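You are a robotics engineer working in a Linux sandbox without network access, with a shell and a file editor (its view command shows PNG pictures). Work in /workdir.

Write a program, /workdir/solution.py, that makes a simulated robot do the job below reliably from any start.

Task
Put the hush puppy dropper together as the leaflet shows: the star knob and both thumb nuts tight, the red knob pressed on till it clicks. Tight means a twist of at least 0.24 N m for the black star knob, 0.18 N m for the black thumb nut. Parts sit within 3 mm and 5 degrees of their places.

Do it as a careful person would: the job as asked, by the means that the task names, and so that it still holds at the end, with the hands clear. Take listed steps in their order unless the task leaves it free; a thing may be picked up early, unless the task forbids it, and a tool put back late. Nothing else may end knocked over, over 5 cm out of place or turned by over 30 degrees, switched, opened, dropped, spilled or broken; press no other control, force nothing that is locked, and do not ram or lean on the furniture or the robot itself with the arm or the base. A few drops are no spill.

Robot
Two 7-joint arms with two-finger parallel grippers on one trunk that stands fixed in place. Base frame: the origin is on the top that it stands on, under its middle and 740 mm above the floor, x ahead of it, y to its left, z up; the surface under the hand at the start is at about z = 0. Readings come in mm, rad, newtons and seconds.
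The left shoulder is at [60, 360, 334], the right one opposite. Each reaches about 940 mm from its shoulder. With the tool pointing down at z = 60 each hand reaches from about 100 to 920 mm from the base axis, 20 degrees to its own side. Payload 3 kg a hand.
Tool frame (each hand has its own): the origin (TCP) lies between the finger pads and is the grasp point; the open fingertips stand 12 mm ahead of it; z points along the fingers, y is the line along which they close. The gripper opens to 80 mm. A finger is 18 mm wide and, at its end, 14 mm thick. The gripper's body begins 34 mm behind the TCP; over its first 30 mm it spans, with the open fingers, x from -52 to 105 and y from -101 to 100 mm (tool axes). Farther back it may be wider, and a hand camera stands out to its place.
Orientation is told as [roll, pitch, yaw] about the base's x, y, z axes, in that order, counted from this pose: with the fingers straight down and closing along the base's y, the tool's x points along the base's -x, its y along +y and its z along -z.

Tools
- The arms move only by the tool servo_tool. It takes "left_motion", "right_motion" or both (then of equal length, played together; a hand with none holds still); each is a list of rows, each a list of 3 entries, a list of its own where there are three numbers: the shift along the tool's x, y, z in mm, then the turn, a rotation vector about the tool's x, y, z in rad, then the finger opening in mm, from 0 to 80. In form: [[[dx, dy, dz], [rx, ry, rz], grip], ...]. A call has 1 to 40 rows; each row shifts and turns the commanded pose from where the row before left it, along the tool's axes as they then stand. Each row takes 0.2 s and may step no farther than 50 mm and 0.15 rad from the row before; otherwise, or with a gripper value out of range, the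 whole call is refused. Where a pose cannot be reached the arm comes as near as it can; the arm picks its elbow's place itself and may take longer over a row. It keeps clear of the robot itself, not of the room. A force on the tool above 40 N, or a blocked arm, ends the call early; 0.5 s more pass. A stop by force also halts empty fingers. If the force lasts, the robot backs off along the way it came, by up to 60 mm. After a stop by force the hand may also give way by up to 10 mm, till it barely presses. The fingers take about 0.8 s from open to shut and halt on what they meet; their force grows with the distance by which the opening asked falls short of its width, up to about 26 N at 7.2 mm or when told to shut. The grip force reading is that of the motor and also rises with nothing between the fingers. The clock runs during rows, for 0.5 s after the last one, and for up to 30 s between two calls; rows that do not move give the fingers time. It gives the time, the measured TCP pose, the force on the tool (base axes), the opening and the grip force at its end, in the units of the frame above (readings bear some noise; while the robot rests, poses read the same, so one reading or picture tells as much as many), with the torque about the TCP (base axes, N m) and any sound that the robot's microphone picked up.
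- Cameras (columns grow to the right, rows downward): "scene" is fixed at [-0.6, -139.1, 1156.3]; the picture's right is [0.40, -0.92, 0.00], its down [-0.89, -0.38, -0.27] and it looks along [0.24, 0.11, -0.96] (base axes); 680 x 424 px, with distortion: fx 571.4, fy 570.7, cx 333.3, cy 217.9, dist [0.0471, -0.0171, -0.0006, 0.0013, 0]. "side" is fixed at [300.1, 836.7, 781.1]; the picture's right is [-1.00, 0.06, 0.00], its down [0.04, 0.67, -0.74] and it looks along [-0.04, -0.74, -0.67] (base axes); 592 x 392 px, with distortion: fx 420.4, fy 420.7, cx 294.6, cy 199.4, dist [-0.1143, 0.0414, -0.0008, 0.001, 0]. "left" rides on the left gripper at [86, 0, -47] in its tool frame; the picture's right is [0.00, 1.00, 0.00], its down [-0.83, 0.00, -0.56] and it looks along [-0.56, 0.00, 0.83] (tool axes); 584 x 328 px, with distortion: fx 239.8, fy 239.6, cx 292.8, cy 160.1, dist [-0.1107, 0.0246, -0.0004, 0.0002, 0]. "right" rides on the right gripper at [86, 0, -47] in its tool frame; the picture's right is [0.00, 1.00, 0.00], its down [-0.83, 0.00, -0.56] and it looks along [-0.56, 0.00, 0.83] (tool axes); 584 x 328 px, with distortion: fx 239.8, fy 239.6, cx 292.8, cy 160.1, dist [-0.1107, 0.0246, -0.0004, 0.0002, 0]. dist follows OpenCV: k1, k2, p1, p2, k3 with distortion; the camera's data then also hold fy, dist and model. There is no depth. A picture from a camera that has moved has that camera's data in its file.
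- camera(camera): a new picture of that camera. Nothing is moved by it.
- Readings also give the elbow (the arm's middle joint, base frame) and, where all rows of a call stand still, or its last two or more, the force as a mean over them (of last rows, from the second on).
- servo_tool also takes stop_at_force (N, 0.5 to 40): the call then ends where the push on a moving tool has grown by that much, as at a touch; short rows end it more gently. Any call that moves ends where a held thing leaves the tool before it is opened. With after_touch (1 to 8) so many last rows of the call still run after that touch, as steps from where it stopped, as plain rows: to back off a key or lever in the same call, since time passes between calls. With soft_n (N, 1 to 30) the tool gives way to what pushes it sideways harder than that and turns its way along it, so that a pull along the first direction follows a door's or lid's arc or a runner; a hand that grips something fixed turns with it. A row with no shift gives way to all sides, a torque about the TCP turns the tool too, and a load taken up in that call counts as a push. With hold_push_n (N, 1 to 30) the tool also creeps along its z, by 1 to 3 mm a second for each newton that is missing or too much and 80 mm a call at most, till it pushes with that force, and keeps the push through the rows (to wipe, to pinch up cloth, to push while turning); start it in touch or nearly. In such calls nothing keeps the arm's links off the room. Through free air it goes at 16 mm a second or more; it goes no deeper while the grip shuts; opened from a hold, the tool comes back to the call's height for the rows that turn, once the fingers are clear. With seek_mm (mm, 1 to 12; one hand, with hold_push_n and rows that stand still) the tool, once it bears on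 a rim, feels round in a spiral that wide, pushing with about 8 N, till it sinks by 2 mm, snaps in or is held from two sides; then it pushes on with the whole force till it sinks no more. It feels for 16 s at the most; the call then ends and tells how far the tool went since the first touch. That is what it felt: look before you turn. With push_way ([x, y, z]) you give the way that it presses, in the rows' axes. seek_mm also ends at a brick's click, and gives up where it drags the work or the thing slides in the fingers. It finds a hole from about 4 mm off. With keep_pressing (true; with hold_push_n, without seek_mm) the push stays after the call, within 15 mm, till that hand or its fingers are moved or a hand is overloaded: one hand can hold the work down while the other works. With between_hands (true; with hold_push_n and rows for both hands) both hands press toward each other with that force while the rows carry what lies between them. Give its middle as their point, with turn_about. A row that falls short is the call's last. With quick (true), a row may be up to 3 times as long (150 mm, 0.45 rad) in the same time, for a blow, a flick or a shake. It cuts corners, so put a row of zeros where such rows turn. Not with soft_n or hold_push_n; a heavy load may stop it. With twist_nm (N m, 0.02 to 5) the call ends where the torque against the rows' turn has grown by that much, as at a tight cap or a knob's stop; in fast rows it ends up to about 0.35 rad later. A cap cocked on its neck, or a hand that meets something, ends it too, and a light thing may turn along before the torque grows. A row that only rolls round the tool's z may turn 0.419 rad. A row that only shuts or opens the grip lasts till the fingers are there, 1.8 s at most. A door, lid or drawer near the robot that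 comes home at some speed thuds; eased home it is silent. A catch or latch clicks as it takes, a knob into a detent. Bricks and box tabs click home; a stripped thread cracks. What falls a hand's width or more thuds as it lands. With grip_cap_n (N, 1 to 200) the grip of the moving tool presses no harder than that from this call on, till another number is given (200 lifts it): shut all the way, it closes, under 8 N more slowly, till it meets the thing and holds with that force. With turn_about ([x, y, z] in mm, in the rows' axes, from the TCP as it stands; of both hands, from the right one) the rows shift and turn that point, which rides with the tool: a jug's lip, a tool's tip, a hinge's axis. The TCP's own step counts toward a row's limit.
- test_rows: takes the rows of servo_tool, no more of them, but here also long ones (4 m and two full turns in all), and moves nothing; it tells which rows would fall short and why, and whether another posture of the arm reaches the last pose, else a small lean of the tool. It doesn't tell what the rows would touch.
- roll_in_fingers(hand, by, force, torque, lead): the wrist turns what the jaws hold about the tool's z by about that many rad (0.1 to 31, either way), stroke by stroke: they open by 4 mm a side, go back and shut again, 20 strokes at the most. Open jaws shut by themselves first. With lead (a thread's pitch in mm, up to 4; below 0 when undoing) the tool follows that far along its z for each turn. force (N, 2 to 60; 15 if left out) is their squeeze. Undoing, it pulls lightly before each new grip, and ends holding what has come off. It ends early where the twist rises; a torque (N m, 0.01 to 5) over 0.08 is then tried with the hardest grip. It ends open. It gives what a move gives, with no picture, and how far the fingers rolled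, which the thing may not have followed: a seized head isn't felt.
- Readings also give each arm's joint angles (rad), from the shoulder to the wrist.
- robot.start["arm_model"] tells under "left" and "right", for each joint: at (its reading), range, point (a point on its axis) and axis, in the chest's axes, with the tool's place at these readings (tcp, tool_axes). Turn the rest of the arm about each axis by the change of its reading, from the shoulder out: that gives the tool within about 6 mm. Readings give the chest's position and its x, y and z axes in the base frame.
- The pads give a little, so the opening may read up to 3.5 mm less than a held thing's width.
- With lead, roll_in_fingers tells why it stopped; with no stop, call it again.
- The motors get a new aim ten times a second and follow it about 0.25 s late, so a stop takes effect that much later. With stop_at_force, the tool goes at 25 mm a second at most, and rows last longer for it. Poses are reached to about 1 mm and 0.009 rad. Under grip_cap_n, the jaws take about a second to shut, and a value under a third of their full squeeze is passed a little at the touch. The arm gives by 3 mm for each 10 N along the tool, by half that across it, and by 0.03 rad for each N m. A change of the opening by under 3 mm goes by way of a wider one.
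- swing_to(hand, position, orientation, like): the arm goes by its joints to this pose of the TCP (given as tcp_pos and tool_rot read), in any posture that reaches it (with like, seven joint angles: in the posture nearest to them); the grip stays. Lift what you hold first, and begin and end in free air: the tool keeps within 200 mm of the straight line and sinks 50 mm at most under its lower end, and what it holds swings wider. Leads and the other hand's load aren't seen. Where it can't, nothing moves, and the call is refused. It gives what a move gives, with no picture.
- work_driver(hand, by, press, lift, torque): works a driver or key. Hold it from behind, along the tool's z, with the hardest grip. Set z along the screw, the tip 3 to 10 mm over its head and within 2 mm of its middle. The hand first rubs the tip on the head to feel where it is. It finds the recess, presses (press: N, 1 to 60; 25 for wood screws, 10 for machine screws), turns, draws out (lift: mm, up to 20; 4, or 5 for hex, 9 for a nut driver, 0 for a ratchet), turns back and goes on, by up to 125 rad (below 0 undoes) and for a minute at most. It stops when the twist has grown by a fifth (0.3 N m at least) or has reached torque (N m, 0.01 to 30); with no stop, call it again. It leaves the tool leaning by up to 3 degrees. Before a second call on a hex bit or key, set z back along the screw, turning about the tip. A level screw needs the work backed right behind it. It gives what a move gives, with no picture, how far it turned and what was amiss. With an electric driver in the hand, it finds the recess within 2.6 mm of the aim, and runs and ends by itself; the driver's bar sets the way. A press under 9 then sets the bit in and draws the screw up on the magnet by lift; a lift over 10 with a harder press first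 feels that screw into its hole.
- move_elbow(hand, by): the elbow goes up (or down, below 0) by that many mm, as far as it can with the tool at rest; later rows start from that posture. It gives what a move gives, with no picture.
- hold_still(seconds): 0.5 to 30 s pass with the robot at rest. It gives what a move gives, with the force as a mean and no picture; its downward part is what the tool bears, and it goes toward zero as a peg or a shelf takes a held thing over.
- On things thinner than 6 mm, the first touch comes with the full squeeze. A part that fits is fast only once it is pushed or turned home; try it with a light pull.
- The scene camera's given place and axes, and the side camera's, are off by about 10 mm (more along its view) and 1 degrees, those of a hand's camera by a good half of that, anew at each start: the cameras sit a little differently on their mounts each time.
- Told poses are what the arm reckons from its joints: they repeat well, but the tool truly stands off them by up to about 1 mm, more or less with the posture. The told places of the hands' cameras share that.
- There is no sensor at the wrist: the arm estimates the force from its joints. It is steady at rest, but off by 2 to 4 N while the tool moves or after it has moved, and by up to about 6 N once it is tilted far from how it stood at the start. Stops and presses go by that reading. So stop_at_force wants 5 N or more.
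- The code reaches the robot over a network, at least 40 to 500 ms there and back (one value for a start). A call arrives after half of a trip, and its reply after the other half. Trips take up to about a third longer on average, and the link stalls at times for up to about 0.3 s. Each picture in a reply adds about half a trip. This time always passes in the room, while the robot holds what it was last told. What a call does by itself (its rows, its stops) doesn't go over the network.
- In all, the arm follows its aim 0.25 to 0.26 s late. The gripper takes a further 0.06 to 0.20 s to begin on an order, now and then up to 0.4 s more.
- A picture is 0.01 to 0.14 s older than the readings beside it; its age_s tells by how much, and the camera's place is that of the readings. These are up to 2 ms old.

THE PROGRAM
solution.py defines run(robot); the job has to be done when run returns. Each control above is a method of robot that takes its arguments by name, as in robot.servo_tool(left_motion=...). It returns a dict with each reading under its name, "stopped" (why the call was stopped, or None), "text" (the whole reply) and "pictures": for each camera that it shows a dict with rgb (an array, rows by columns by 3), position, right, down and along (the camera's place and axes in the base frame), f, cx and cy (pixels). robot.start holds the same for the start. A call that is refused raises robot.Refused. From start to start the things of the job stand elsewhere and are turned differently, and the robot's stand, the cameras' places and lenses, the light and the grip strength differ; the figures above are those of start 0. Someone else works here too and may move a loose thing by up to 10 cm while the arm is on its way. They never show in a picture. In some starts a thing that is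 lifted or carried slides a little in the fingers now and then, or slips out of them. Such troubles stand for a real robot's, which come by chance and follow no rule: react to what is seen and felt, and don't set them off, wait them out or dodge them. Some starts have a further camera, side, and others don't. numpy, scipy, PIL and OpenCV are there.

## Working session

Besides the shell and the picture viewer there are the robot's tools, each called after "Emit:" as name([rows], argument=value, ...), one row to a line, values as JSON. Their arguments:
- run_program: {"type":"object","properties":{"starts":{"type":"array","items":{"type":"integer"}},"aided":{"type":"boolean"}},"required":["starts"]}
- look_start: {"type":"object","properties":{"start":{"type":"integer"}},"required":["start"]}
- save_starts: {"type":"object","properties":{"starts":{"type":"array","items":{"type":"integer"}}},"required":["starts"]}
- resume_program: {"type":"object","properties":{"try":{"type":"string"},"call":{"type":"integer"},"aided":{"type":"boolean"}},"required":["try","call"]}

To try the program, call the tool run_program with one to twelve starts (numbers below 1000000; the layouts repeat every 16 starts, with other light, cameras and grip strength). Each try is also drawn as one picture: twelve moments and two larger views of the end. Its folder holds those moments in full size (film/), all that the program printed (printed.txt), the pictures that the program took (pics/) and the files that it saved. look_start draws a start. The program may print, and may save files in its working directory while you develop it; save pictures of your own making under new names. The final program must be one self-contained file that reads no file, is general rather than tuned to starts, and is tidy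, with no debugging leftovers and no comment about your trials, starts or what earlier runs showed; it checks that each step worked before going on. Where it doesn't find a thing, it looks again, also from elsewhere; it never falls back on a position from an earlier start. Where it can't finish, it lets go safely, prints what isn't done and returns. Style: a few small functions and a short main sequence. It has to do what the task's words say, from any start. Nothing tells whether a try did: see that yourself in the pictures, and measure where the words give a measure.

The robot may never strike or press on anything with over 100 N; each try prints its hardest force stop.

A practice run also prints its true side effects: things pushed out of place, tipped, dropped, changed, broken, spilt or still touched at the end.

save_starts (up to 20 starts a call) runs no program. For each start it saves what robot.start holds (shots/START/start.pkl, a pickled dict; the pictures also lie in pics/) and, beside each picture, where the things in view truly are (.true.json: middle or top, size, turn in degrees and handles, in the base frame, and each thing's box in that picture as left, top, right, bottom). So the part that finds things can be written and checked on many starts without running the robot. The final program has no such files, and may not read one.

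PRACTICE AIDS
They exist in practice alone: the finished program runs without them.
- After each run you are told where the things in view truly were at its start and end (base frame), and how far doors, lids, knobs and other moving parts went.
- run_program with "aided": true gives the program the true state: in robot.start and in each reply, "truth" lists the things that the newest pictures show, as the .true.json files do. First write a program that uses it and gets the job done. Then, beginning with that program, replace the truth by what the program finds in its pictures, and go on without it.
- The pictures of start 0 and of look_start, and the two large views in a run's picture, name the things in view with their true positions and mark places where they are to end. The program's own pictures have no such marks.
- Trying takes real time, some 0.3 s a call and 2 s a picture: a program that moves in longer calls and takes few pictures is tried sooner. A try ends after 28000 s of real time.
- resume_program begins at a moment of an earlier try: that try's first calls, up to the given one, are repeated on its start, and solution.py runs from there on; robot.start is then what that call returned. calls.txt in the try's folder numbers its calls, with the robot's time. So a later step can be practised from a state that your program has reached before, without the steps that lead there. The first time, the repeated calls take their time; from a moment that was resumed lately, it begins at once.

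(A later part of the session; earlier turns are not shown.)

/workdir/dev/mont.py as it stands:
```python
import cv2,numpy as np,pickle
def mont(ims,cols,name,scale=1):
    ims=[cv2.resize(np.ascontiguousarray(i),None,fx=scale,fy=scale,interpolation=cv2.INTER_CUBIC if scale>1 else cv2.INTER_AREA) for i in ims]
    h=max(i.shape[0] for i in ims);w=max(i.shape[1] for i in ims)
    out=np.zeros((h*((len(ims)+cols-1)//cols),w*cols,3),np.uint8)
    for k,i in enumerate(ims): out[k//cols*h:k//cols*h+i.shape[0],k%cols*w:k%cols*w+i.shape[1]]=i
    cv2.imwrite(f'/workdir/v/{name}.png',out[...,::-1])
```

```bash
cd /workdir && cat src/60_plan.py
```

```text
# ---------------------------------------------------------------- grasps

class Hold:
    """A way of gripping a kind of part.

    places lists (point, closing direction, cost) in the part's frame, depths how far the TCP may stay
    behind such a point. The fingers come with the opening and close to the width with at most the force.
    """

    def __init__(self, kind, places, depths, width, opening, force=200):
        self.kind, self.places, self.depths = kind, places, depths
        self.width, self.opening, self.force = width, float(opening), force

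    @cached_property
    def grasps(self):
        """The tool poses in the part's frame, and their costs."""
        boxes, found = hand_boxes(self.width + 6, self.opening), []
        for (point, closing, cost), tilt, depth in product(self.places, angles(24) - np.pi, self.depths):
            along = X if abs(closing[2]) > 0.5 else -Z
            pose = frame(np.column_stack([np.cross(closing, along), closing, along]), point)
            pose = pose @ turn(tilt * Y) @ shift(-depth * Z)
            if hand_gaps(boxes, pose, SHAPES[self.kind].skin).min() > 0.1 and (along[2] or abs(tilt) < 0.1):
                found.append((pose, cost + 2 * abs(tilt) + 0.15 * abs(depth - self.depths[0])))
        return [np.array(column) for column in zip(*found)]


def across(*heights):
    return [((0, 0, height), X, 0.4 * rank) for rank, height in enumerate(heights)]


def both_ways(places):
    return [(point, sign * closing, cost) for point, closing, cost in places for sign in (1, -1)]


def radial(radius, height, middle, turns):
    ways = [apply(turn((middle + angle) * Z), X) for angle in turns]
    return both_ways([(radius * way + height * Z, way, abs(angle)) for way, angle in zip(ways, turns)])


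HOLDS = [
    Hold("cup", across(18), (0, 5), 55.6, 68),
    Hold("arm", both_ways([((0, y, 9), X, abs(y - 44) / 15) for y in (34, 44, 58, 72)]), (4.5, 7), 35.8, 48),
    Hold("arm", both_ways([((x, 0, 9), Y, 4) for x in (-39, 39)]), (4.5, 7), 19.6, 30),
    Hold("star knob", radial(0.6, 20, 0, [0]), (0, 5, 9), 33.3, 44),
    Hold("star knob", both_ways([((0, 0, 20), apply(turn(a * Z), X), 3) for a in (-0.21, 0.21)]), (0, 5, 9), 33.3, 44),
    Hold("nozzle", across(39), (9, 5, 0), 46, 57),
    Hold("nozzle", [((0, 0, 52), X, 3)], (4, 8), 30, 38),
    Hold("ring", radial(18.6, 2.5, 0, [0]), (11,), 8.7, 21),
    Hold("hopper", radial(50.5, 68, np.pi / 2, (0, 0.35, -0.35, 0.7, -0.7, 0.95, -0.95)), (0, 5), 3, 22),
    Hold("plunger", across(104), (0, 4, 7), 12, 32),
    Hold("spring", across(27, 20), (5, 0), 19.4, 31),
    Hold("spring", [((0, 0, 16.2), Z, 3)], (4, 7, 10), 32.5, 43, 4),
    Hold("bridge", [((x, 0, 5), Y, abs(x) / 20) for x in (0, 18, -18)], (8,), 24, 38),
    Hold("thumb nut", across(9), (5, 7, 9, 11), 27.6, 38),
    Hold("red knob", across(22.4), (0, 4), 32, 43),
]
SYMMETRY = {"arm": 1, "hopper": 2, "bridge": 2, "star knob": 5}
STAND_OFF = 80
PARKS = {"left": shift((290, 660, CEILING)) @ turn(0.9 * Z) @ DOWN, "right": shift((340, -385, CEILING)) @ DOWN}
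Plan = namedtuple("Plan", "cost arm hold pose grasp direct")


def spins(kind):
    """The turns about its own axis that leave a part as it was."""
    return turn(np.outer(angles(SYMMETRY.get(kind, 24)), Z))


@cache
def final_lean(kind, degrees):
    """The lean at which a part comes to rest when it is set down with about this one."""
    def height(angle):
        part = Part(kind, turn(np.radians(angle) * X))
        return part.centre[2] - part.skin[:, 2].min()

    degrees = 5 * round(degrees / 5) + 5
    while (lower := min((degrees, degrees - 5, degrees + 5), key=height)) != degrees:
        degrees = lower
    return np.radians(abs(degrees))


# ---------------------------------------------------------------- planning

class Planner:
    """Chooses arms, grasps and ways through the room."""

    def __init__(self, arms, room):
        self.arms, self.room = arms, room
        self.parks = {arm: PARKS[arm.side] for arm in arms}

    def other(self, arm):
        return self.arms[arm is self.arms[0]]

    @cache
    def rest_of_robot(self, arm):
        """Spheres (middle, radius) for the trunk and the other arm when it is parked."""
        other = self.other(arm)
        parked = np.column_stack([other.spheres(other.postures(self.parks[other][None])[0])[0], SPHERE_RADII])
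        posts = [(*other.points[0, :2], 330, 78), (-60, 0, 800, 25), (0, 0, 130, 22)]
        return np.vstack([parked, [(x, y, z, radius) for x, y, top, radius in posts for z in range(0, top, 60)]])

    def strain(self, arm, tools):
        """A cost for each tool pose from the arm's joint limits and the room that its links need."""
        joints, costs = arm.postures(tools)
        spheres, robot = arm.spheres(joints), self.rest_of_robot(arm)
        spare = (cdist(spheres.reshape(-1, 3), robot[:, :3]) - robot[:, 3]).min(1).reshape(len(tools), -1)
        spare = (spare - SPHERE_RADII).min(1)
        gaps = cKDTree(self.room.skins()[::5]).query(spheres[:, :18], distance_upper_bound=200)[0].min(1)
        costs += gap_cost((gaps - 62) / 25) + gap_cost((arm.elbow_edge(joints) - RIGHT_WALL) / 25)
        return costs + 3 * np.exp(-spare / 20) + BLOCKED * (spare < -12)

    def effort(self, arm, hold, tools, without):
        """A cost for each tool pose of going there, gripping or letting go, and leaving again."""
        shape, tools = tools.shape[:-2], tools.reshape(-1, 4, 4)
        costs = np.where(lean(tools) > 1.4, 0.0, np.inf)
        for poses, share in ((tools, 1), (tools @ shift(-STAND_OFF * Z), 0.3), (shift(50 * Z) @ tools, 0.3)):
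            for measure in (lambda some: self.strain(arm, some),
                            lambda some: self.room.crowding(some, hold.width, hold.opening, without)):
                if (possible := costs < BLOCKED).any():
                    more = measure(poses[possible])
                    costs[possible] += np.where(more < BLOCKED, share * more, np.inf)
        return costs.reshape(shape)

    def seating(self, arm, hold, grasps, seat, without=None):
        """For each grasp: the cost of seating the part with it, and the part's best pose on the seat."""
        targets = seat @ spins(hold.kind)
        costs = np.full((len(grasps), len(targets)), np.inf)
        usable = lean(grasps) > (np.pi - 0.15 if hold.kind == "ring" else 1.4)
        costs[usable] = self.effort(arm, hold, targets @ grasps[usable, None], without)
        return costs.min(1), targets[costs.argmin(1)]

    def fitter(self, part, seat):
        """The least cost of seating a part that lies handy, and the arm that has it."""
        hold = next(hold for hold in HOLDS if hold.kind == part.kind)
        grasps, costs = (column[hold.grasps[1] < 1.9] for column in hold.grasps)
        return min(((min(20, *self.seating(arm, hold, grasps, seat, part)[0] + costs), arm) for arm in self.arms),
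                   key=lambda option: option[0])

    def resting(self, arm, hold, grasps, part, fitter):
        """For each grasp: the cost of putting the part down for the fitting arm, and its best pose there."""
        spots, targets, prices = self.room.free_spots(part.shape.radius + 22, part), [np.eye(4)], [np.inf]
        distances = [norm((spots - place)[:, :2], axis=1) for place in (arm.points[0], fitter.points[0], part.centre)]
        awkward = ((distances[0] - 470) / 300) ** 4 + ((distances[1] - 470) / 160) ** 4 + 2 * (distances[2] < 60)
        awkward += distances[2] / 100
        awkward += 3 * np.exp(-(self.room.distance_to_tall(spots, part) / 90) ** 2)
        leans = np.unique(np.maximum(np.round(np.degrees(lean(part.pose)), -1) - (0, 45, 60, 75, 180), 0))
        for _ in range(min(4, len(spots))):
            spot, price = spots[awkward.argmin()], awkward.min()
            awkward[norm(spots - spot, axis=1) < 70] += 10
            for attitude in attitudes(leans, 12):
                resting = Part(part.kind, attitude)
                targets.append(shift(spot - (*resting.centre[:2], resting.skin[:, 2].min() - 0.5)) @ attitude)
                final = final_lean(part.kind, round(np.degrees(lean(attitude))))
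                prices.append(price + 6 * np.sqrt(final) + 2 * abs(final - lean(attitude))
                              + 0.3 * norm(turn_vector(attitude @ inverse(part.pose))))
        costs = self.effort(arm, hold, np.array(targets) @ grasps[:, None], part) + prices
        return costs.min(1), np.array(targets)[costs.argmin(1)]

    def short_hop(self, plan, part):
        """The tool poses of a short, low way that takes a part from where it lies to a level spot."""
        tool, spots = part.pose @ plan.grasp, self.room.free_spots(part.shape.radius + 10, part)
        offsets = spots - part.pose[:3, 3]
        offsets = offsets[np.argsort(norm(offsets, axis=1))[:200:5]]
        costs = self.effort(plan.arm, plan.hold, shift(offsets + Z) @ tool, part) + norm(offsets, axis=1) / 100
        ways = shift(np.linspace(0, offsets * (1, 1, 0), 6, axis=1) + 14 * Z)
        costs += self.room.crowding((ways @ tool).reshape(-1, 4, 4), 0, 70, part).reshape(len(ways), -1).max(1)
        best = costs.argmin()
        print("hop", offsets[best], costs[best])  # dev
        return [*(ways @ tool)[best, [0, -1]], shift(offsets[best] + 2 * Z) @ tool]

    def picks(self, arm, hold, grasps, part, avoid):
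        """For each grasp: the cost of picking the part up with it, and the part's pose that goes with it."""
        poses = part.pose @ spins(part.kind)
        if part.kind in REVERSIBLE:
            poses = np.concatenate([poses, poses @ turn(np.pi * X, part.shape.centre)])
        tools = poses @ grasps[:, None]
        costs = self.effort(arm, hold, tools, part) + 0.5 * (np.pi - lean(tools)) ** 2
        for failed in avoid:
            change = inverse(failed.pose @ failed.grasp) @ tools
            costs += 4 * (failed.arm is arm) * (norm(change[..., :3, 3], axis=-1) < 20) * (change.trace(0, 2, 3) > 3.8)
        return costs.min(1), poses[costs.argmin(1)]

    def choose(self, part, seat, avoid):
        """The best plan for picking a part up: to seat it directly or else to put it down handier first."""
        least, fitter = self.fitter(part, seat)
        holds, plans = [hold for hold in HOLDS if hold.kind == part.kind], []
        for hold, limit in [(holds[0], 1.9), *product(holds, [np.inf])]:
            grasps, costs = (column[hold.grasps[1] < limit] for column in hold.grasps)
            for arm in self.arms:
                picks, poses = self.picks(arm, hold, grasps, part, avoid)
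                direct, staged = np.full((2, len(grasps)), np.inf)
                able = picks < BLOCKED
                direct[able] = (picks + costs)[able] + self.seating(arm, hold, grasps[able], seat, part)[0]
                if limit == np.inf and picks.min() + least + 3 < min([BLOCKED, *direct] + [plan.cost for plan in plans]):
                    few = np.argsort(picks + costs / 2)[:min(12, able.sum())]
                    staged[few] = (picks + costs / 2)[few] + self.resting(arm, hold, grasps[few], part, fitter)[0] + least + 3
                best = np.minimum(direct, staged).argmin()
                plans.append(Plan(min(direct[best], staged[best]), arm, hold, poses[best], grasps[best], direct[best] < staged[best]))
            if min(plan.cost for plan in plans) < least + 3:
                break
        plan = min(plans, key=lambda option: option.cost)
        print("choose", part.kind, plan.arm.side, "total %.1f" % plan.cost, "direct" if plan.direct else "STAGED", "fitter", fitter.side, "%.1f" % least, "tilt %.0f world %.0f" % (np.degrees(np.pi - lean(plan.grasp)), np.degrees(np.pi - lean(plan.pose @ plan.grasp))), plan.grasp[:3, 3].round())  # dev
        if not plan.cost < BLOCKED:
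            raise Setback(f"no hand can get at the {part.kind}")
        return plan

    def way_cost(self, arm, ways):
        """A cost for each of several ways, which are rows of tool poses."""
        tools = ways.reshape(-1, 4, 4)
        costs = self.strain(arm, tools) + self.room.crowding(tools, 0, max(arm.width, arm.opening) + 10)
        if arm.load:
            tree = cKDTree(self.room.obstacles())
            costs += [gap_cost(tree.query(apply(tool, arm.load.skin[:300]), distance_upper_bound=30)[0].min() / 8 - 0.4)
                      for tool in tools]
        jumps = abs(np.diff(arm.postures(tools)[0].reshape(len(ways), -1, 7), axis=1)).max((1, 2))
        return costs.reshape(len(ways), -1)[:, 1:].mean(1) + np.where(jumps > 1, np.inf, 0)

    def is_free(self, arm, goal):
        return self.way_cost(arm, between(arm.pose, goal, np.linspace(0, 1, 9))[None])[0] < 4 and arm.can_follow(goal)

    def overhead(self, arm, tools):
        """The tool poses, each raised until it is well above everything."""
        rises = np.minimum(self.room.headroom(tools, arm.load), CEILING - tools[:, 2, 3])
        return shift(np.outer(np.maximum(rises, 0), Z)) @ tools

    def way_up(self, arm, pose):
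        """A pose above everything that lies on a free straight line from this one."""
        righted = pose @ turn(np.cross(Z, -pose[2, :3]) / 2)
        for reach, ends in ((0, [pose]), (90, [pose, righted])):
            offsets = circle(reach, angles(8 if reach else 1))
            tops = self.overhead(arm, np.array([shift((*offset, reach)) @ end for offset in offsets for end in ends]))
            costs = self.way_cost(arm, np.array([between(pose, top, np.linspace(0, 1, 9)) for top in tops]))
            if costs.min() < 1.5:
                break
        return tops[costs.argmin()]

    def crossings(self, arm, goal):
        """Ways over everything to a pose. Each has three stretches; in the second only the wrist rolls."""
        ends, fractions, ways = arm.postures(np.array([arm.pose, goal]))[0], np.linspace(0, 1, 13), []
        for lowest, share in product((min(arm.pose[2, 3], goal[2, 3]), 300), (0.75, 0.5, 1, 0.25, 0)):
            joints = np.tile(ends[0] + share * (ends[1] - ends[0]), (len(fractions), 1))
            joints[:, 6] = np.linspace(*ends[:, 6], len(fractions))
            roll = arm.chain(joints)[0]
            roll[:, 2, 3] = lowest
            way = np.vstack([between(arm.pose, roll[0], fractions), roll, between(roll[-1], goal, fractions)])
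            slopes = cdist(way[:, :2, 3], way[:, :2, 3])
            way[1:-1, 2, 3] = (self.overhead(arm, way)[:, 2, 3] - slopes).max(1)[1:-1]
            ways.append(way)
        return np.array(ways)

    def cruise(self, arm, goal):
        """Crosses in rows, as long swings stray from their line; a swing rolls the wrist with the elbow still."""
        ways = self.crossings(arm, goal)
        costs = self.way_cost(arm, ways) + np.linspace(0, 0.4, len(ways))
        for index in np.argsort(costs):
            if costs[index] < costs.min() + 2 and arm.can_follow(*ways[index]):
                print("cruise", arm.side, index, "%.1f" % costs[index], ways[index][[0, 13, -1], :3, 3].round().tolist())  # dev
                there, roll, onward = np.split(ways[index], 3)
                arm.glide(*there[1:], step=45)
                try:
                    arm.swing(roll[-1])
                except arm.robot.Refused:
                    arm.glide(*roll)
                return arm.glide(*onward[1:], step=45)
        raise Setback(f"the {arm.side} arm finds no way")

    def travel(self, arm, goal):
        """Takes a hand to a pose in free air: straight if that is short and free, else over everything."""
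        other = self.other(arm)
        if goal is not self.parks[arm] and norm(other.pose - self.parks[other]) > 10:
            self.travel(other, self.parks[other])
        change = abs(arm.postures(goal[None])[0][0] - arm.reading("joint angles")).max()
        if not (change < 0.7 and self.is_free(arm, goal)):
            start, over = self.way_up(arm, arm.pose), self.way_up(arm, goal)
            arm.glide(start)
            self.cruise(arm, over)
        if norm(goal - arm.pose) > 3:
            arm.glide(goal)
```

```bash
cd /workdir && cat src/70_work.py dev/truth.py dev/spy.py dev/fake.py dev/all.sh dev/why.py dev/L dev/ed.py
```

```text
# ---------------------------------------------------------------- the work

def view_pose(x, y, heading, slant, distance=390):
    """The tool pose from which the camera looks at a place on the table, slanted towards the heading."""
    pose = turn(heading * Z) @ turn((0.6 - slant) * Y) @ DOWN
    return shift((x, y, 0) - apply(pose @ MOUNT, distance * Z)) @ pose


SURVEY = {
    "left": [(330, 480, 0, 0), (320, 560, 1.3, 0.35), (330, 250, 0.9, 0.3), (450, 150, -0.3, 0.5),
             (400, 480, -0.7, 0.3), (400, 400, -1.6, 0), (200, 100, -1, 0), (230, 150, -2.8, 0.6)],
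    "right": [(330, -360, 0, 0), (320, -330, -1.2, 0.45), (450, -80, 0.3, 0.5), (420, -250, 1.6, 0),
              (200, 0, 1, 0), (280, 230, 1.6, 0.45), (230, -150, 2.8, 0.6)],
}

# A part goes to a place in the frame of the part that bears it. It enters the assembly at one height
# above that place and is let go at another, from which it falls, is screwed down or is pressed home.
Step = namedtuple("Step", "kind bearer place entry release")
STEPS = [
    Step("cup", "stand", (0, 0, 16), 5, 0),
    Step("arm", "stand", (0, 0, 88), 16, 0),
    Step("star knob", "stand", (0, 105, 104), 13, 8),
    Step("nozzle", "arm", (0, 0, -18), 34, 0),
    Step("ring", "nozzle", (0, 0, 42), 14, 15),
    Step("hopper", "arm", (0, 0, 29), 15, 0),
    Step("plunger", "hopper", (0, 0, -12), 75, 0),
    Step("spring", "plunger", (0, 0, 60), 68, 8),
    Step("bridge", "hopper", (0, 0, 80), 37, 0),
    Step("thumb nut", "hopper", (70, 0, 90), 13, 5),
    Step("thumb nut", "hopper", (-70, 0, 90), 13, 5),
    Step("red knob", "plunger", (0, 0, 116), 12, 1),
]
# A thread's pitch, and a twist in N m that is safely above the one that counts as tight.
TRIES = 8
THREADS = {"star knob": (1.5, 0.45), "thumb nut": (1.0, 0.35)}


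class Workshop:
    """The robot at work."""

    def __init__(self, robot):
        readings = dict(robot.start)
        self.arms, self.room = [Arm(robot, side, readings) for side in ("left", "right")], Room()
        self.planner = Planner(self.arms, self.room)
        self.travel = self.planner.travel

    def tour(self, arm, poses):
        views = []
        for pose in poses:
            try:
                self.travel(arm, pose)
                views.append(arm.look())
            except Setback as setback:
                print(f"A view was left out: {setback}")
        return views

    def survey(self):
        """Looks over the whole table, calibrates the cameras and finds the parts that are still needed."""
        views = []
        for arm in self.arms:
            seen = self.tour(arm, [view_pose(*view) for view in SURVEY[arm.side]])
            if arm.mount is MOUNT:
                arm.mount = calibrate(seen)
                print("mount", arm.side, arm.mount[:3, 3]); keep("mount", arm.side, arm.mount)  # dev
            views += [View(view.picture, view.tool, view.opening, arm.mount) for view in seen]
        self.room.loose = []
        self.find_missing(views)
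        self.add_pegs()
        self.room.chart(views)

    def find_missing(self, views):
        room, needed = self.room, ["stand"] + [step.kind for step in STEPS]
        for kind in LOOKS:
            for _ in range(needed.count(kind) - sum(part.kind == kind for part in room.things())):
                for score, part in find(kind, views, room.loose + room.seated)[:1]:
                    print("found", kind, "%.2f" % score, versus(part))  # dev
                    if score > 0.72 * LOOKS[kind].sure:
                        (room.seated if kind == "stand" else room.loose).append(part)

    def add_pegs(self):
        """The yellow pegs hardly show on their board, so they are placed by the parts that sit on them."""
        origins = {part.kind: part.pose[:3, 3] for part in self.room.loose}
        if not self.room.fixtures and {"ring", "plunger"} <= set(origins):
            x, y, _ = origins["plunger"] - origins["ring"]
            if abs(np.hypot(x, y) - np.hypot(85, 80)) < 5:
                heading = np.arctan2(y, x) - np.arctan2(80, 85)
                self.room.fixtures.append(Part("pegs", shift((*origins["ring"][:2], 8)) @ turn(heading * Z)))

    def bearer(self, step):
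        return next(part for part in self.room.seated if part.kind == step.bearer)

    def seat(self, step, height=0):
        return self.bearer(step).pose @ shift(step.place + height * Z)

    def look_round(self, arm, spread):
        """Pictures from both sides of the hand's pose, and last from the pose itself."""
        home, views = arm.pose, []
        sideways = unit(home[:3, 1] * (1, 1, 0))
        for way in (sideways, -sideways, np.cross(sideways, Z), np.cross(Z, sideways)):
            goal = shift(spread * (way + 0.3 * Z)) @ home
            if len(views) < 2 and self.planner.is_free(arm, goal):
                arm.glide(goal)
                views.append(arm.look())
        arm.glide(home)
        return views + [arm.look()]

    def approach(self, step, avoid):
        """Brings a hand close to a loose part and measures it there; gives the part and the plan for it."""
        for _ in range(4):
            if not any(part.kind == step.kind for part in self.room.loose):
                self.survey()
            part = next((part for part in self.room.loose if part.kind == step.kind), None)
            if part is None:
                raise Setback(f"the {step.kind} is not to be seen")
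            plan = self.planner.choose(part, self.seat(step, step.release), avoid)
            avoid.append(plan)
            plan.arm.opening = 80.0
            self.travel(plan.arm, plan.pose @ plan.grasp @ shift(-STAND_OFF * Z))
            views, others = self.look_round(plan.arm, 60), self.room.things(part)
            seen = settle(Part(part.kind, plan.pose), views, others, (10, 6, 4, 3, 2))
            print("seen", part.kind, "%.2f" % likeness(seen, views, others), seen.centre - part.centre, versus(seen)); keep("seen", seen.kind, seen.pose)  # dev
            if likeness(seen, views, others) < 0.65 * LOOKS[part.kind].sure:
                self.room.loose.remove(part)
                self.find_missing(views)
            else:
                moved, part.pose = norm(seen.skin - Part(part.kind, plan.pose).skin, axis=1).max(), seen.pose
                if moved < 6:
                    return part, plan
            avoid.pop()
        raise Setback(f"the {step.kind} is not where it seemed to be")

    def take_hold(self, part, plan):
        arm, hold, tool = plan.arm, plan.hold, part.pose @ plan.grasp
        if not arm.can_follow(tool):
            raise Setback(f"the {part.kind} is out of reach")
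        arm.hold, arm.opening = hold, hold.opening
        arm.glide(tool @ shift(-35 * Z), step=12)
        if arm.feel(tool @ shift(-8 * Z)) or arm.feel(tool) and norm(arm.pose - tool) > 4.5:
            raise Setback(f"the fingers met something on their way to the {part.kind}")
        print("at grasp", (inverse(tool) @ arm.pose)[:3, 3])  # dev
        arm.grip(0, hold.force)
        print("gripped", arm.width, arm.reading("grasp_force"), arm.reading("ft_force"))  # dev
        if not arm.has_hold():
            raise Setback(f"the fingers missed the {part.kind}")
        arm.load = part.moved(shift(-(inverse(arm.pose) @ tool)[1, 3] * Y) @ inverse(arm.pose))
        self.room.loose.remove(part)

    def let_go(self, arm):
        """Opens the fingers and backs off."""
        if arm.load:
            self.room.loose.insert(0, arm.load.moved(arm.pose))
        arm.load = None
        arm.grip(arm.hold.opening)
        arm.hold = None
        arm.glide(arm.pose @ shift(-np.clip(CEILING - arm.pose[2, 3], 0, STAND_OFF) * Z), step=12)
        arm.opening = 80.0

    def put_down(self, arm, step):
        """Sets the held part on a free spot from which it can be fitted."""
        part = arm.load.moved(arm.pose)
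        _, fitter = self.planner.fitter(part, self.seat(step, step.release))
        [cost], [target] = self.planner.resting(arm, arm.hold, inverse(arm.load.pose)[None], part, fitter)
        print("put down", cost, target[:3, 3], np.degrees(lean(target)))  # dev
        if not cost < BLOCKED:
            raise Setback(f"there is no room to put the {part.kind} down")
        self.travel(arm, shift(50 * Z) @ target @ inverse(arm.load.pose))
        self.measure_load(arm, arm.look())
        arm.glide(shift(20 * Z) @ target @ inverse(arm.load.pose), step=10)
        arm.feel(shift(-4 * Z) @ target @ inverse(arm.load.pose), 5)
        self.let_go(arm)

    def free_hands(self, step):
        for arm in self.arms:
            if arm.load:
                self.put_down(arm, step)
            elif arm.hold:
                self.let_go(arm)

    @staticmethod
    def measure_load(arm, view):
        """Measures how the part sits in the fingers; the grasp's own figure is trusted unless it has slid."""
        views = [View(view.picture, np.eye(4), view.opening, arm.mount)]
        load = arm.load.moved(fit([arm.load], views, (5, 0.5, 5, 0.01, 0.2, 0.01), reaches=(14, 9, 6, 4, 3)))
        print("load loose", load.centre - arm.load.centre, np.degrees(turn_vector(load.pose @ inverse(arm.load.pose))), "%.2f -> %.2f" % (support([arm.load], views), support([load], views)), versus(load.moved(arm.pose)))  # dev
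        if norm(load.skin - arm.load.skin, axis=1).max() < 2:
            load = arm.load.moved(fit([arm.load], views, (0.5, 0.3, 0.3, 0.005, 0.015, 0.005), reaches=(5, 3, 3)))
        keep("load", load.kind, arm.pose @ load.pose, arm.pose @ arm.load.pose)  # dev
        arm.load = load

    def adjust(self, parts, views, slack, reaches=(4, 3, 2)):
        """Corrects the poses of parts that move as one."""
        change = fit(parts, views, slack, [other for other in self.room.things() if other not in parts], reaches)
        print("  adjust", parts[0].kind, len(parts), apply(change, parts[-1].centre) - parts[-1].centre, "%.2f" % support([p.moved(change) for p in parts], views, [other for other in self.room.things() if other not in parts]), versus(parts[0].moved(change)))  # dev
        for part in parts:
            part.pose = change @ part.pose

    def measure_assembly(self, step, views):
        """Measures the whole assembly, then the part that bears this step, as the parts have some play."""
        self.adjust(self.room.seated, views, (5, 5, 2, 1e-4, 1e-4, 0.05), (8, 5, 3, 2))
        slack = (2, 2, 0.3, 0.05, 0.05, 1e-4) if step.bearer == "plunger" else (0.7, 0.7, 0.2, 1e-4, 1e-4, 0.01)
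        self.adjust([self.bearer(step)], views, slack)
        keep("assembly", [(p.kind, p.pose) for p in self.room.seated])  # dev

    def insert(self, arm, step):
        """Lowers the held part onto its place."""
        seat = self.seat(step, step.release)
        [cost], [target] = self.planner.seating(arm, arm.hold, inverse(arm.load.pose)[None], seat)
        if not cost < BLOCKED:
            raise Setback(f"the {step.kind} cannot be seated as it is held")

        def above(height):
            return self.seat(step, height) @ inverse(seat) @ target @ inverse(arm.load.pose)

        def is_in():
            print("felt", (arm.pose - above(0))[:3, 3], arm.reading("ft_force"))  # dev
            return (arm.pose - above(step.release))[2, 3] < 4.5

        self.travel(arm, above(step.entry + 40))
        for _ in range(3):
            views = self.look_round(arm, 45)
            self.measure_load(arm, views[-1])
            self.measure_assembly(step, views)
            arm.glide(above(step.entry + 14), step=15)
            arm.glide(above(step.entry + 6), step=4)
            arm.feel(above(step.release - 3))
            if not is_in():
                arm.push(10, seek_mm=3)
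            if is_in():
                return
            arm.glide(shift((above(step.entry + 40) - arm.pose)[2, 3] * Z) @ arm.pose, step=8)
        raise Setback(f"the {step.kind} does not go in")

    def inspect(self, arm, step, part, highest):
        """Looks whether a part sits on its place, and no more than so far above it."""
        views, others = self.look_round(arm, 50), self.room.things(part)
        self.measure_assembly(step, views)
        seats = self.seat(step) @ spins(part.kind)
        guesses = [part, Part(part.kind, seats[norm(seats - part.pose, axis=(1, 2)).argmin()])]
        part.pose = max((settle(guess, views, others) for guess in guesses), key=lambda seen: likeness(seen, views, others)).pose
        x, y, z = part.centre - apply(seats[norm(seats - part.pose, axis=(1, 2)).argmin()], part.shape.centre)
        print("seated", part.kind, np.array([x, y, z]), "%.2f" % likeness(part, views, others), versus(part)); keep("seated", part.kind, part.pose)  # dev
        return (likeness(part, views, others) > 0.45 * LOOKS[part.kind].sure
                and np.hypot(x, y) < 4 and -4 < z < highest and lean(part.pose) < 0.17)

    def place(self, step, avoid):
        """Takes the step's part one move nearer to its place; tells whether it is there."""
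        part, plan = self.approach(step, avoid)
        arm = self.active = plan.arm
        if part.kind == "ring" and any(norm(part.centre - pegs.pose[:3, 3]) < 15 for pegs in self.room.fixtures):
            # The peg inside the ring leaves the fingers only its very edge, so it is first moved to a level spot.
            way = self.planner.short_hop(plan, part)
            self.take_hold(part, plan)
            avoid.pop()
            arm.glide(*way, step=10)
            self.let_go(arm)
            return False
        self.take_hold(part, plan)
        avoid.pop()
        arm.glide(shift(50 * Z) @ arm.pose, step=10)
        self.measure_load(arm, arm.look())
        if not plan.direct:
            return False
        self.insert(arm, step)
        self.let_go(arm)
        if not self.inspect(arm, step, self.room.loose[0], 3.5 + (step.kind != "ring") * step.release):
            raise Setback(f"the {step.kind} does not sit right")
        self.room.seated.append(self.room.loose.pop(0))
        return True

    def tighten(self, step):
        """Screws the part that was placed last down, stroke by stroke, until it resists with the wanted twist."""
        arm, part, (pitch, twist) = self.active, self.room.seated[-1], THREADS[step.kind]
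        arm.hold = next(hold for hold in HOLDS if hold.kind == part.kind)
        grasp = arm.hold.grasps[0][arm.hold.grasps[1].argmin()]
        poses = frame(turn(np.arctan2(part.pose[1, 0], part.pose[0, 0]) * Z)[:3, :3], self.seat(step, 6 * pitch)[:3, 3]) @ spins(part.kind)
        pose = poses[abs(arm.postures(poses @ grasp)[0][:, 6] - 1.3).argmin()]
        arm.opening = arm.hold.opening
        self.travel(arm, shift(30 * Z) @ pose @ grasp)
        arm.feel(pose @ grasp)
        stroke = 1.2 * np.pi if step.kind == "star knob" else 1.45 * np.pi
        for _ in range(20):
            arm.grip(0)
            probe("shut", arm, part)  # dev
            if not arm.has_hold():
                raise Setback(f"the fingers missed the {part.kind}")
            start = arm.pose
            stop = arm.roll(stroke, pitch, inverse(grasp)[:3, 3], twist_nm=0.25)
            probe("turn", arm, part)  # dev
            if stop:
                break
            arm.grip(arm.hold.opening)
            arm.roll(-stroke, 0, inverse(grasp)[:3, 3])
        staircase(arm, part, grasp)  # dev
        self.let_go(arm)
        return self.inspect(arm, step, part, 2.5)

    def press_home(self, step):
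        """Presses the knob down with the shut fingers until it clicks."""
        arm, part = self.active, self.room.seated[-1]
        arm.grip(0)
        top = shift(self.seat(step, 50)[:3, 3] - arm.pose[:3, 3]) @ arm.pose @ turn(np.cross(Z, -arm.pose[2, :3]))
        arm.glide(shift(12 * Z) @ top, step=10)
        arm.feel(shift(-6 * Z) @ top)
        probe("touch", arm, part)  # dev
        for force in (10, 15, 20, 25, 30):
            heard = arm.push(force, 8).get("heard")
            probe(f"press {force} {heard}", arm, part)  # dev
        for _ in range(4):
            if not heard:
                heard = arm.call("servo_tool", **{f"{arm.side}_motion": [[[0, 0, 0.5], [0, 0, 0], 0]] * 2}).get("heard")
                probe(f"press more {heard}", arm, part)  # dev
        arm.glide(shift(50 * Z) @ top, step=10)
        arm.opening = 80.0
        return self.inspect(arm, step, part, 3)

    def persist(self, action, step, *more):
        """Repeats an action until it has worked."""
        for _ in range(TRIES):
            try:
                self.free_hands(step)
                if action(step, *more):
                    return
            except (Setback, self.arms[0].robot.Refused) as setback:
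                print(f"Setback with the {step.kind}: {setback}")
        raise Setback(f"the {step.kind} could not be fitted")

    def assemble(self, step):
        self.persist(self.place, step, [])
        if step.kind in THREADS:
            self.persist(self.tighten, step)
        elif step.kind == "red knob":
            self.persist(self.press_home, step)


def run(robot):
    workshop = Workshop(robot)
    workshop.survey()
    for step in STEPS:
        workshop.assemble(step)

_NAMES={'dropper stand':'stand','white drip cup':'cup','hopper arm':'arm','white nozzle':'nozzle','red sealing ring':'ring','batter hopper':'hopper','valve plunger':'plunger','valve spring':'spring','teal bridge':'bridge','black star knob':'star knob','black thumb nut':'thumb nut','red lift knob':'red knob'}
_MID={'stand':(0,35,58.5),'arm':(0,49.5,22),'cup':(0,0,13),'nozzle':(0,0,28),'ring':(0,0,2.5),'hopper':(0,0,51.5),'plunger':(0,0,64),'spring':(0,0,16.2),'bridge':(0,0,5),'star knob':(0,0,14),'thumb nut':(0,0,7),'red knob':(0,0,18.6)}
def truthparts(things):
    out=[]
    for t in things:
        if t['name'] in _NAMES:
            k=_NAMES[t['name']]; p=Part(k,shift(t['centre'])@turn(Z*np.radians(t.get('yaw',0)))@shift(-np.array(_MID[k]))); p.tilt=t.get('tilt',0); p.mid=np.array(t['centre'],float); out.append(p)
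    return out
_TRUTH=[None]
def versus(part):
    s=f"at {part.pose[:3,3].round(1)} lean {np.degrees(lean(part.pose)):.1f}"
    P=[p for p in truthparts(_TRUTH[0] or []) if p.kind==part.kind]
    if P:
        m=apply(part.pose,_MID[part.kind]); p=min(P,key=lambda p:norm(p.mid-m)); s+=f" | err {(m-p.mid).round(1)} tilt {p.tilt:.0f}"
    return s
def said(reply):
    return ' / '.join(l for l in reply['text'].split('\n') if not l.startswith(('left','right','chest','time_s')))[:400]
def keep(*a):
    if '_NOW' in globals():
        with open('keep.pkl','ab') as f: _pk.dump((_NOW[0],*a),f)
def probe(tag,arm,part):
    P=[t for t in _TRUTH[0] or [] if _NAMES.get(t['name'])==part.kind]
    t=min(P,key=lambda t:norm(t['centre']-part.centre)) if P else {}
    H=[(t['yaw'],t['tilt']) for t in _TRUTH[0] or [] if t['name'] in('batter hopper',)]
    print('P',tag,arm.pose[:3,3],'q7 %.2f'%arm.reading('joint angles')[6],'yaw %.0f'%np.degrees(arm.reading('tool_rot')[2]),'w',arm.width,arm.reading('ft_force'),arm.reading('wrist_torque')[2],'|',*[t.get(k) for k in('centre','yaw','tilt')],*H)
def staircase(arm,part,grasp):
    about=inverse(grasp)[:3,3]
    for T in globals().get('STAIRS',(0.45,)):
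        arm.grip(arm.hold.opening); arm.roll(arm.reading('joint angles')[6]-0.5,0,about); arm.grip(0); probe('pre',arm,part)
        stop=arm.roll(1.0,0,about,0.05,twist_nm=T); probe(f'T {T} {bool(stop)}',arm,part)


# ---- dev harness
import pickle as _pk, time as _tm, traceback as _tb, builtins as _bi
np.set_printoptions(precision=2, suppress=True, linewidth=220)
_LF = None
_NOW = [0, 0.0]
def print(*a):
    global _LF
    if _LF is None: _LF = open('log.txt', 'w')
    _LF.write(f'[{_NOW[0]} {_NOW[1]:.0f}] ' + ' '.join(map(str, a)) + '\n'); _LF.flush()
import os as _os
_START = int(_os.getcwd().split('start')[-1].split('_')[0]) if 'start' in _os.getcwd() else 0
FACTOR = (1.6, 2.2)[_START % 2]
_CK = _pk.load(open(RESUME, 'rb')) if 'RESUME' in globals() else None
_LAST = {}
def _watch(r):
    for t in r['truth']:
        if 'centre' not in t or 'left_tcp_pos' not in r: continue
        c = np.array(t['centre'], float); n = t['name']; near = min(norm(c - r[h + '_tcp_pos']) for h in ('left', 'right'))
        old = _LAST.setdefault(n, [])
        if 'nut' in n: continue
        if not old: old.append(c)
        i = int(np.argmin([norm(c - o) for o in old]))
        if norm(c - old[i]) > 5 and near > 75: print('MOVED', n, old[i], '->', c, 'tilt', t.get('tilt'), 'hand', round(near))
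        if norm(c - old[i]) > 5: old[i] = c
def _survey(self, _f=Workshop.survey):
    if _CK and self.arms[0].mount is MOUNT:
        for arm, m in zip(self.arms, _CK['mounts']): arm.mount = m
        for k, v in _CK['room'].items(): setattr(self.room, k, [Part(*p) for p in v] if isinstance(v, list) else v)
    else: _f(self)
_STEP = [0]
def _assemble(self, step, _f=Workshop.assemble):
    i = _STEP[0]; _STEP[0] += 1
    if _CK and i < _CK['step'] or i in globals().get('SKIP', ()): return
    _pk.dump(dict(step=i, call=_NOW[0], mounts=[a.mount for a in self.arms], readings={k: v for k, v in self.arms[0].readings.items() if k != 'pictures'},
                  room={k: [(p.kind, p.pose) for p in v] if isinstance(v, list) else v for k, v in vars(self.room).items()}), open(f'ck{i}.pkl', 'wb'))
    print('=====', i, step.kind); _f(self, step)
Workshop.survey, Workshop.assemble = _survey, _assemble
class _Spy:
    def __init__(s, robot):
        s._r = robot; s.start = {**(_CK['readings'] if _CK else {}), **robot.start}; s.Refused = robot.Refused; s._f = open('calls.pkl', 'wb'); s.truth = robot.start.get('truth')
        s._put('start', {}, robot.start)
    def _put(s, name, k, r):
        if isinstance(r, dict):
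            if r.get('truth'):
                _watch(r); s.truth = r['truth']; names = {t['name'] for t in s.truth}; _TRUTH[0] = [t for t in (_TRUTH[0] or []) if t['name'] not in names] + s.truth
            r = dict(r); r['pictures'] = {c: {a: b for a, b in p.items() if a != 'rgb'} for c, p in r.get('pictures', {}).items()}
        _pk.dump((name, k, r), s._f); s._f.flush()
    def __getattr__(s, name):
        def f(**k):
            _NOW[0] += 1
            try: r = getattr(s._r, name)(**k)
            except s.Refused as e:
                _NOW[0] -= 1; print('REFUSED', name, str(e)[:90], np.round(k.get('position', 0))); raise
            _NOW[1] = r.get('time_s', _NOW[1])
            if r.get('stopped'): print('STOP', name, r['stopped'][:150])
            for key in r:
                if key == 'heard' or 'leant' in key: print('NOTE', key, r[key])
            s._put(name, k, r); return r
        return f
def run(robot, _run=run):
    t, c = _tm.time(), _tm.process_time()
    try: _run(_Spy(robot))
    except Exception: print(_tb.format_exc()); _bi.print(_tb.format_exc()[-100:])
    import resource
    print('END wall', round(_tm.time() - t), 'cpu', round(_tm.process_time() - c), 'MB', resource.getrusage(0).ru_maxrss // 1024)
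# kinematic end-to-end test without pictures: fake.py RUNS
NOMAIN=1
exec(open('/workdir/dev/plan.py').read())
class Fake:
    class Refused(Exception): pass
    def __init__(s,w): s.w=w; s.A={a.side:a for a in w.arms}; s.t=0; s.worst=[]
    def put(s,h,P,g=None):
        a=s.A[h]; q,c=a.postures(P[None]); r={f'{h}_tcp_pos':P[:3,3],f'{h}_tool_rot':Rotation.from_matrix((P@DOWN)[:3,:3]).as_euler('xyz'),f'{h}_joint angles':q[0],'stopped':None,'text':''}
        if g is not None: r[f'{h}_gripper_width']=max(g,a.hold.width if a.hold else 0)
        return r
    def servo_tool(s,**k):
        h='left' if 'left_motion' in k else 'right'; a=s.A[h]; P=a.pose; W=[P]
        for d,r,g in k[h+'_motion']:
            assert norm(d)<=50 and (norm(r)<=.15 or abs(r[2])<=.419 and norm(r[:2])==0); P=P@shift(d)@turn(r); W.append(P)
        s.t+=.2*len(W)+.9; s.check(a,W); return s.put(h,P,g)
    def check(s,a,W):
        W=np.array(W)[1:]; st=s.w.planner.strain(a,W)
        if st.max()>=BLOCKED: s.worst.append(f"strain {a.side} {W[st.argmax(),:3,3].round()} {st.max():.0f}")
    def swing_to(s,hand,position,orientation,like):
        P=frame(Rotation.from_euler('xyz',orientation).as_matrix(),position)@DOWN; s.t+=2.5; return s.put(hand,P)
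    def test_rows(s,**k): assert len(list(k.values())[0])<=40; return {'text':'every row is in reach'}
def fakeshop(run):
    w=shop(run); f=Fake(w)
    for a in w.arms: a.robot=f; a.look=lambda:None
    w.look_round=lambda *a:[None]; w.measure_load=w.measure_assembly=lambda *a:None
    def inspect(arm,step,part,hi): 
        seats=w.seat(step)@spins(part.kind); part.pose=seats[norm(seats-part.pose,axis=(1,2)).argmin()]; return True
    w.inspect=inspect; w.tighten=w.press_home=lambda *a:True
    go=w.let_go
    def let_go(arm):
        had=arm.load; go(arm)
        if had and 0.05<lean((p:=w.room.loose[0]).pose)<0.9:
            p.pose=shift((*p.centre[:2],p.skin[:,2].min()-.5))
    w.let_go=let_go
    feel=Arm.feel
    return w,f
settle=lambda part,*a:part; likeness=lambda *a:1; versus=lambda p:''
Arm.feel=lambda s,goal,force=6:bool(s.follow([shift((4 if force==5 else 3)*Z)@goal if s.load else goal],25))
def show(*a):
    t=' '.join(map(str,a))
    if t.startswith('choose') and float(a[3].split()[1])>7 or t.startswith('cruise') and float(a[3])>3 or t.startswith(('Setback','A view')): builtins.print('  ',t[:150])
if __name__=='__main__' and 'NOFAKE' not in globals():
  for run in sys.argv[1:]:
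    w,f=fakeshop(run); T=time.time(); print=show; builtins.print(run)
    for a in w.arms: a.readings.update(f.put(a.side,view_pose(*SURVEY[a.side][-1]) if a.side=='right' else PARKS['left']))
    for step in STEPS:
        TRIES=3
        try: w.assemble(step)
        except Setback as e:
            builtins.print('   FAILED',step.kind); w.room.seated.append(Part(step.kind,w.seat(step)))
            if any(a.load for a in w.arms):
                for a in w.arms: a.load=a.hold=None
            else: w.room.loose.remove(next(p for p in w.room.loose if p.kind==step.kind))
        if f.worst: builtins.print('  ',step.kind,f.worst[:2]); f.worst=[]
    builtins.print('   sim %.0f cpu %.0f'%(f.t,time.time()-T))
export OMP_NUM_THREADS=1 OPENBLAS_NUM_THREADS=1; cd /workdir
python3 $1 015_start{2,6,8,10,14,11} 008_start13 007_start0 > /tmp/o1 2>&1 & python3 $1 007_start{1,3,4,5,7,9,12,15} > /tmp/o2 2>&1; wait; cat /tmp/o1 /tmp/o2 | uniq
NOMAIN=1
exec(open('/workdir/dev/plan.py').read())
from collections import Counter
def why(w,part,arm):
    hold=next(h for h in HOLDS if h.kind==part.kind); held,base=hold.grasps; tools=((part.pose@spins(part.kind))@held[:,None]).reshape(-1,4,4)
    tools=tools[lean(tools)>np.pi-.85]; C=Counter(); boxes=low,high,wanted=hand_boxes(hold.width,hold.opening)
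    corners=np.array([np.where(pick, low, high) * (1, side, 1) for *pick, side in product(*[(0, 1)] * 3, (1, -1))])
    S=[(n,P,arm.postures(P)[1],w.planner.strain(arm,P)) for n,P in(('at',tools),('back',tools@shift(-STAND_OFF*Z)),('up',shift(50*Z)@tools))]
    for i in range(len(tools)):
        r=[]
        for n,P,ik,st in S:
            if not ik[i]<BLOCKED: r.append('ik')
            elif st[i]>BLOCKED: r.append('links')
            pl=apply(P[i],corners); g=((pl[...,2]-w.room.lookup(w.room.floor,pl))/wanted).min(0)
            if 2*g.min()<.15: r.append(f'floor{g.argmin()}')
            for name,pts in [('trunk',TRUNK)]+[(p.kind,p.skin) for p in w.room.things(part)]:
                if hand_gaps(boxes,P[i],pts).min()<.15: r.append(name)
        C[tuple(sorted(set(r)))]+=1
    print(part.kind,arm.side,sorted(C.items(),key=lambda c:(len(c[0]),-c[1]))[:5])
if __name__=='__main__':
  for a in sys.argv[1:]:
    run,n=a.split(':'); w=shop(run)
    for i,step in enumerate(STEPS):
        part=next(p for p in w.room.loose if p.kind==step.kind)
        if i==int(n):
            for arm in w.arms: why(w,part,arm)
            break
        w.room.loose.remove(part); w.room.seated.append(Part(step.kind,w.seat(step)))
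#!/bin/bash
# dev/L RUN FROM [TO] [width] : compact log of steps
sed -n "/===== $2 /,/===== ${3:-99} /p" /workdir/runs/$1/log.txt | grep '^\[' | grep -v -e 'at grasp' -e '\] assembly' -e 'MOVED black th' -e 'as much as was' -e '\] hover' | sed 's/  */ /g; s/\[ /[/g; s/ \]/]/g' | cut -c1-${4:-150}
def sub(f,a,b):
    f='/workdir/'+f; s=open(f).read(); assert s.count(a)==1,(f,a,s.count(a)); open(f,'w').write(s.replace(a,b))
def between(f,a,b,new):
    f='/workdir/'+f; s=open(f).read(); i=s.index(a); j=s.index(b,i) if b else len(s); open(f,'w').write(s[:i]+new+s[j:])
```

View /workdir/start0/pics/000_scene.png

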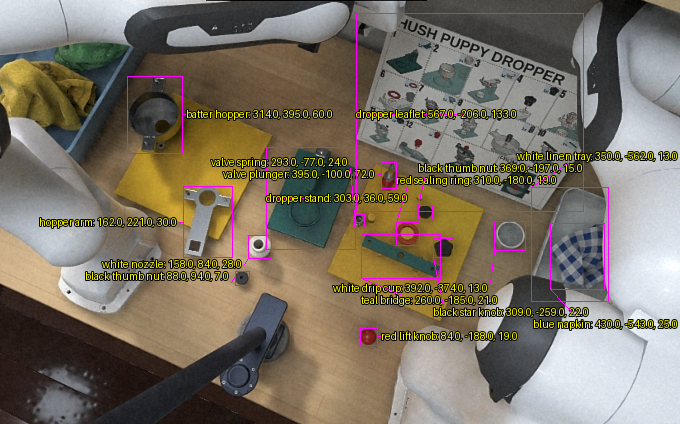

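```bash
cd /workdir && cat dev/plan.py dev/lib.py && export OMP_NUM_THREADS=1 OPENBLAS_NUM_THREADS=1 && (python3 dev/why.py 015_start14:9 015_start14:10 015_start11:9 015_start11:10 & python3 dev/why.py 007_start4:7 007_start4:9 007_start4:10 007_start1:9 007_start1:10 > /tmp/w2; wait; cat /tmp/w2)
```

```text
# offline planning test on a run's survey
exec(open('/workdir/dev/lib.py').read())
class R: pass
import builtins
def shop(run):
    global print
    r=R(); r.start=calls(run)[0][2]; w=Workshop(r); fn=f'/workdir/runs/{run}/room.pkl'
    if not os.path.exists(fn):
        print=lambda *a:None
        V=loadviews(run,n=8)[:15]; w.find_missing(V)
        for p in truthparts(shottruth(int(run.split('start')[1]))):
            if p.kind=='hopper' and not any(q.kind=='hopper' and norm(q.centre-p.centre)<40 for q in w.room.loose):
                builtins.print('hopper missed'); w.room.loose=[q for q in w.room.loose if q.kind!='hopper']+[Part('hopper',p.pose@turn(-X*np.radians(p.tilt),51.5*Z))]
        w.add_pegs(); w.room.chart(V); print=builtins.print
        pickle.dump({k:[(p.kind,p.pose) for p in v] if isinstance(v,list) else v for k,v in vars(w.room).items()},open(fn,'wb'))
    for k,v in pickle.load(open(fn,'rb')).items(): setattr(w.room,k,[Part(*p) for p in v] if isinstance(v,list) else v)
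    return w
if __name__=='__main__' and 'NOMAIN' not in globals():
  for run in sys.argv[1:]:
    w=shop(run); T=time.time()
    print=lambda *a: float(a[3].split()[1])>5 and builtins.print(run[9:],*a[1:],part.centre.round(),round(np.degrees(lean(part.pose))))
    for step in STEPS:
        part=next((p for p in w.room.loose if p.kind==step.kind),None)
        if part:
            try: w.planner.choose(part,w.seat(step,step.release),[])
            except Setback as e: pass
            w.room.loose.remove(part)
        else: builtins.print(run,'no',step.kind)
        w.room.seated.append(Part(step.kind,w.seat(step)))
import glob,pickle,sys,json,time,os
sys.path.insert(0,'/workdir/dev')
for _f in sorted(glob.glob('/workdir/src/*.py')): exec(compile(open(_f).read(),_f,'exec'))
from mont import mont
np.set_printoptions(precision=2,suppress=True,linewidth=200)
exec(open('/workdir/dev/truth.py').read())
def toolpose(st,h): return frame(Rotation.from_euler('xyz',st[h+'_tool_rot']).as_matrix(),st[h+'_tcp_pos'])@DOWN
def campose(p): return frame(Rotation.from_matrix(np.column_stack([p['right'],p['down'],p['along']])).as_matrix(),p['position'])
def calls(run):
    f=open(f'/workdir/runs/{run}/calls.pkl','rb'); out=[]
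    while True:
        try: out.append(pickle.load(f))
        except Exception: return out
def rawviews(run,cam=False,most=999):
    C=calls(run); fs=[f for f in sorted(glob.glob(f'/workdir/runs/{run}/pics/*.png'),key=lambda f:int(f.split('/')[-1].split('_')[0])) if '/000_' not in f]
    fs=fs[-sum(n=='camera' for n,k,r in C):]
    V=[]
    for i,(n,k,r) in enumerate(C):
        if isinstance(r,dict) and 'left_tcp_pos' in r: st=r
        if n=='camera' and len(V)<most:
            h=k['camera']; p=dict(r['pictures'][h]); f=fs.pop(0); assert h in f; p['rgb']=cv2.imread(f)[...,::-1].copy()
            v=View(p,campose(p)@inverse(MOUNT) if cam else toolpose(st,h),st[h+'_gripper_width'],MOUNT); v.side=h; v.call=i; V.append(v)
    return V
def loadviews(run,cam=False,n=14):
    V=rawviews(run,cam); fn=f'/workdir/runs/{run}/mount{int(cam)}.pkl'
    if os.path.exists(fn): M=pickle.load(open(fn,'rb'))
    else:
        M={h:calibrate([v for v in V[:15] if v.side==h][:n]) for h in {v.side for v in V}}
        pickle.dump(M,open(fn,'wb'))
    out=[]
    for v in V:
        w=View(v.picture,v.tool,v.opening,M[v.side]); w.side=v.side; w.call=v.call; out.append(w)
    return out
def overlay(v,parts,others=(),size=300,margin=1.15,crop=None):
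    px=v.project(np.concatenate([p.skin for p in (crop or parts)])); c=(px.min(0)+px.max(0))/2; r=min(max(np.ptp(px,axis=0).max()/2*margin,12),300); s=size/2/r
    M=np.array([[s,0,size/2-s*c[0]],[0,s,size/2-s*c[1]]])
    im=cv2.warpAffine((255*(v.rgb/255.)**.75).astype(np.uint8),M,(size,size),flags=cv2.INTER_CUBIC)
    for p in parts:
        for q in v.outline(p,[*parts,*others])[1]: cv2.circle(im,tuple(np.round((q*s+M[:,2])*8).astype(int).tolist()),6,(0,255,0),-1,cv2.LINE_AA,3)
    return im
def shottruth(start):
    T={}
    for f in glob.glob(f'/workdir/shots/*/pics/*.true.json'):
        if int(f.split('/')[3])%16==start%16:
            for t in json.load(open(f))['things']:
                if 'centre' in t and not any(n==t['name'] and norm(np.subtract(c,t['centre']))<12 for n,c in T): T[t['name'],tuple(t['centre'])]=t
    return list(T.values())
def desc(P):
    return f"{P[:3,3].round(1)} lean {np.degrees(lean(P)):.1f} yaw {np.degrees(np.arctan2(P[1,0],P[0,0])):.1f}"
thumb nut left [((), 76), (('floor0',), 390), (('floor4',), 59), (('ik',), 12), (('floor4', 'ik'), 48)]
thumb nut right [((), 73), (('floor0',), 366), (('floor4',), 90), (('ik',), 15), (('floor0', 'ik'), 71)]
thumb nut left [(('ik',), 5), (('ik', 'trunk'), 192), (('hopper', 'ik'), 78), (('floor4', 'ik'), 9), (('floor4', 'ik', 'trunk'), 102)]
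thumb nut right [(('hopper',), 39), (('trunk',), 12), (('ik',), 5), (('links', 'trunk'), 158), (('hopper', 'links'), 39)]
thumb nut left [(('floor4',), 28), (('links',), 27), (('ik',), 2), (('links', 'trunk'), 267), (('floor0', 'links'), 23)]
thumb nut right [(('ik',), 30), (('ik', 'trunk'), 282), (('floor4', 'ik'), 46), (('floor0', 'ik'), 32), (('floor0', 'ik', 'trunk'), 136)]
thumb nut left [((), 198), (('floor0',), 65), (('red knob',), 46), (('floor4',), 44), (('ik',), 39)]
thumb nut right [((), 87), (('ik',), 165), (('floor4',), 80), (('floor0',), 71), (('red knob',), 13)]
spring left [((), 6), (('floor0',), 136), (('floor4',), 13), (('ik',), 2), (('floor0', 'ik'), 113)]
spring right [((), 6), (('floor0',), 181), (('floor4',), 9), (('ik',), 2), (('floor0', 'ik'), 69)]
thumb nut left [((), 4), (('ik',), 69), (('floor4',), 8), (('floor0',), 4), (('ik', 'trunk'), 305)]
thumb nut right [((), 28), (('links',), 37), (('floor4',), 20), (('ik',), 8), (('floor0',), 2)]
thumb nut left [(('floor0',), 3), (('floor4',), 1), (('floor4', 'ik'), 12), (('floor4', 'pegs'), 8), (('floor0', 'ik'), 4)]
thumb nut right [(('floor0',), 4), (('floor4', 'pegs'), 19), (('floor4', 'ik'), 13), (('floor0', 'stand'), 12), (('floor0', 'ik'), 3)]
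thumb nut left [((), 277), (('floor4',), 66), (('floor0',), 24), (('red knob',), 17), (('trunk',), 17)]
thumb nut right [((), 19), (('ik',), 276), (('floor4',), 30), (('floor0',), 13), (('red knob',), 3)]
thumb nut left [((), 37), (('floor0',), 229), (('floor4',), 15), (('ik',), 5), (('floor3',), 3)]
thumb nut right [((), 34), (('floor0',), 154), (('floor4',), 12), (('ik',), 8), (('floor3',), 6)]
```

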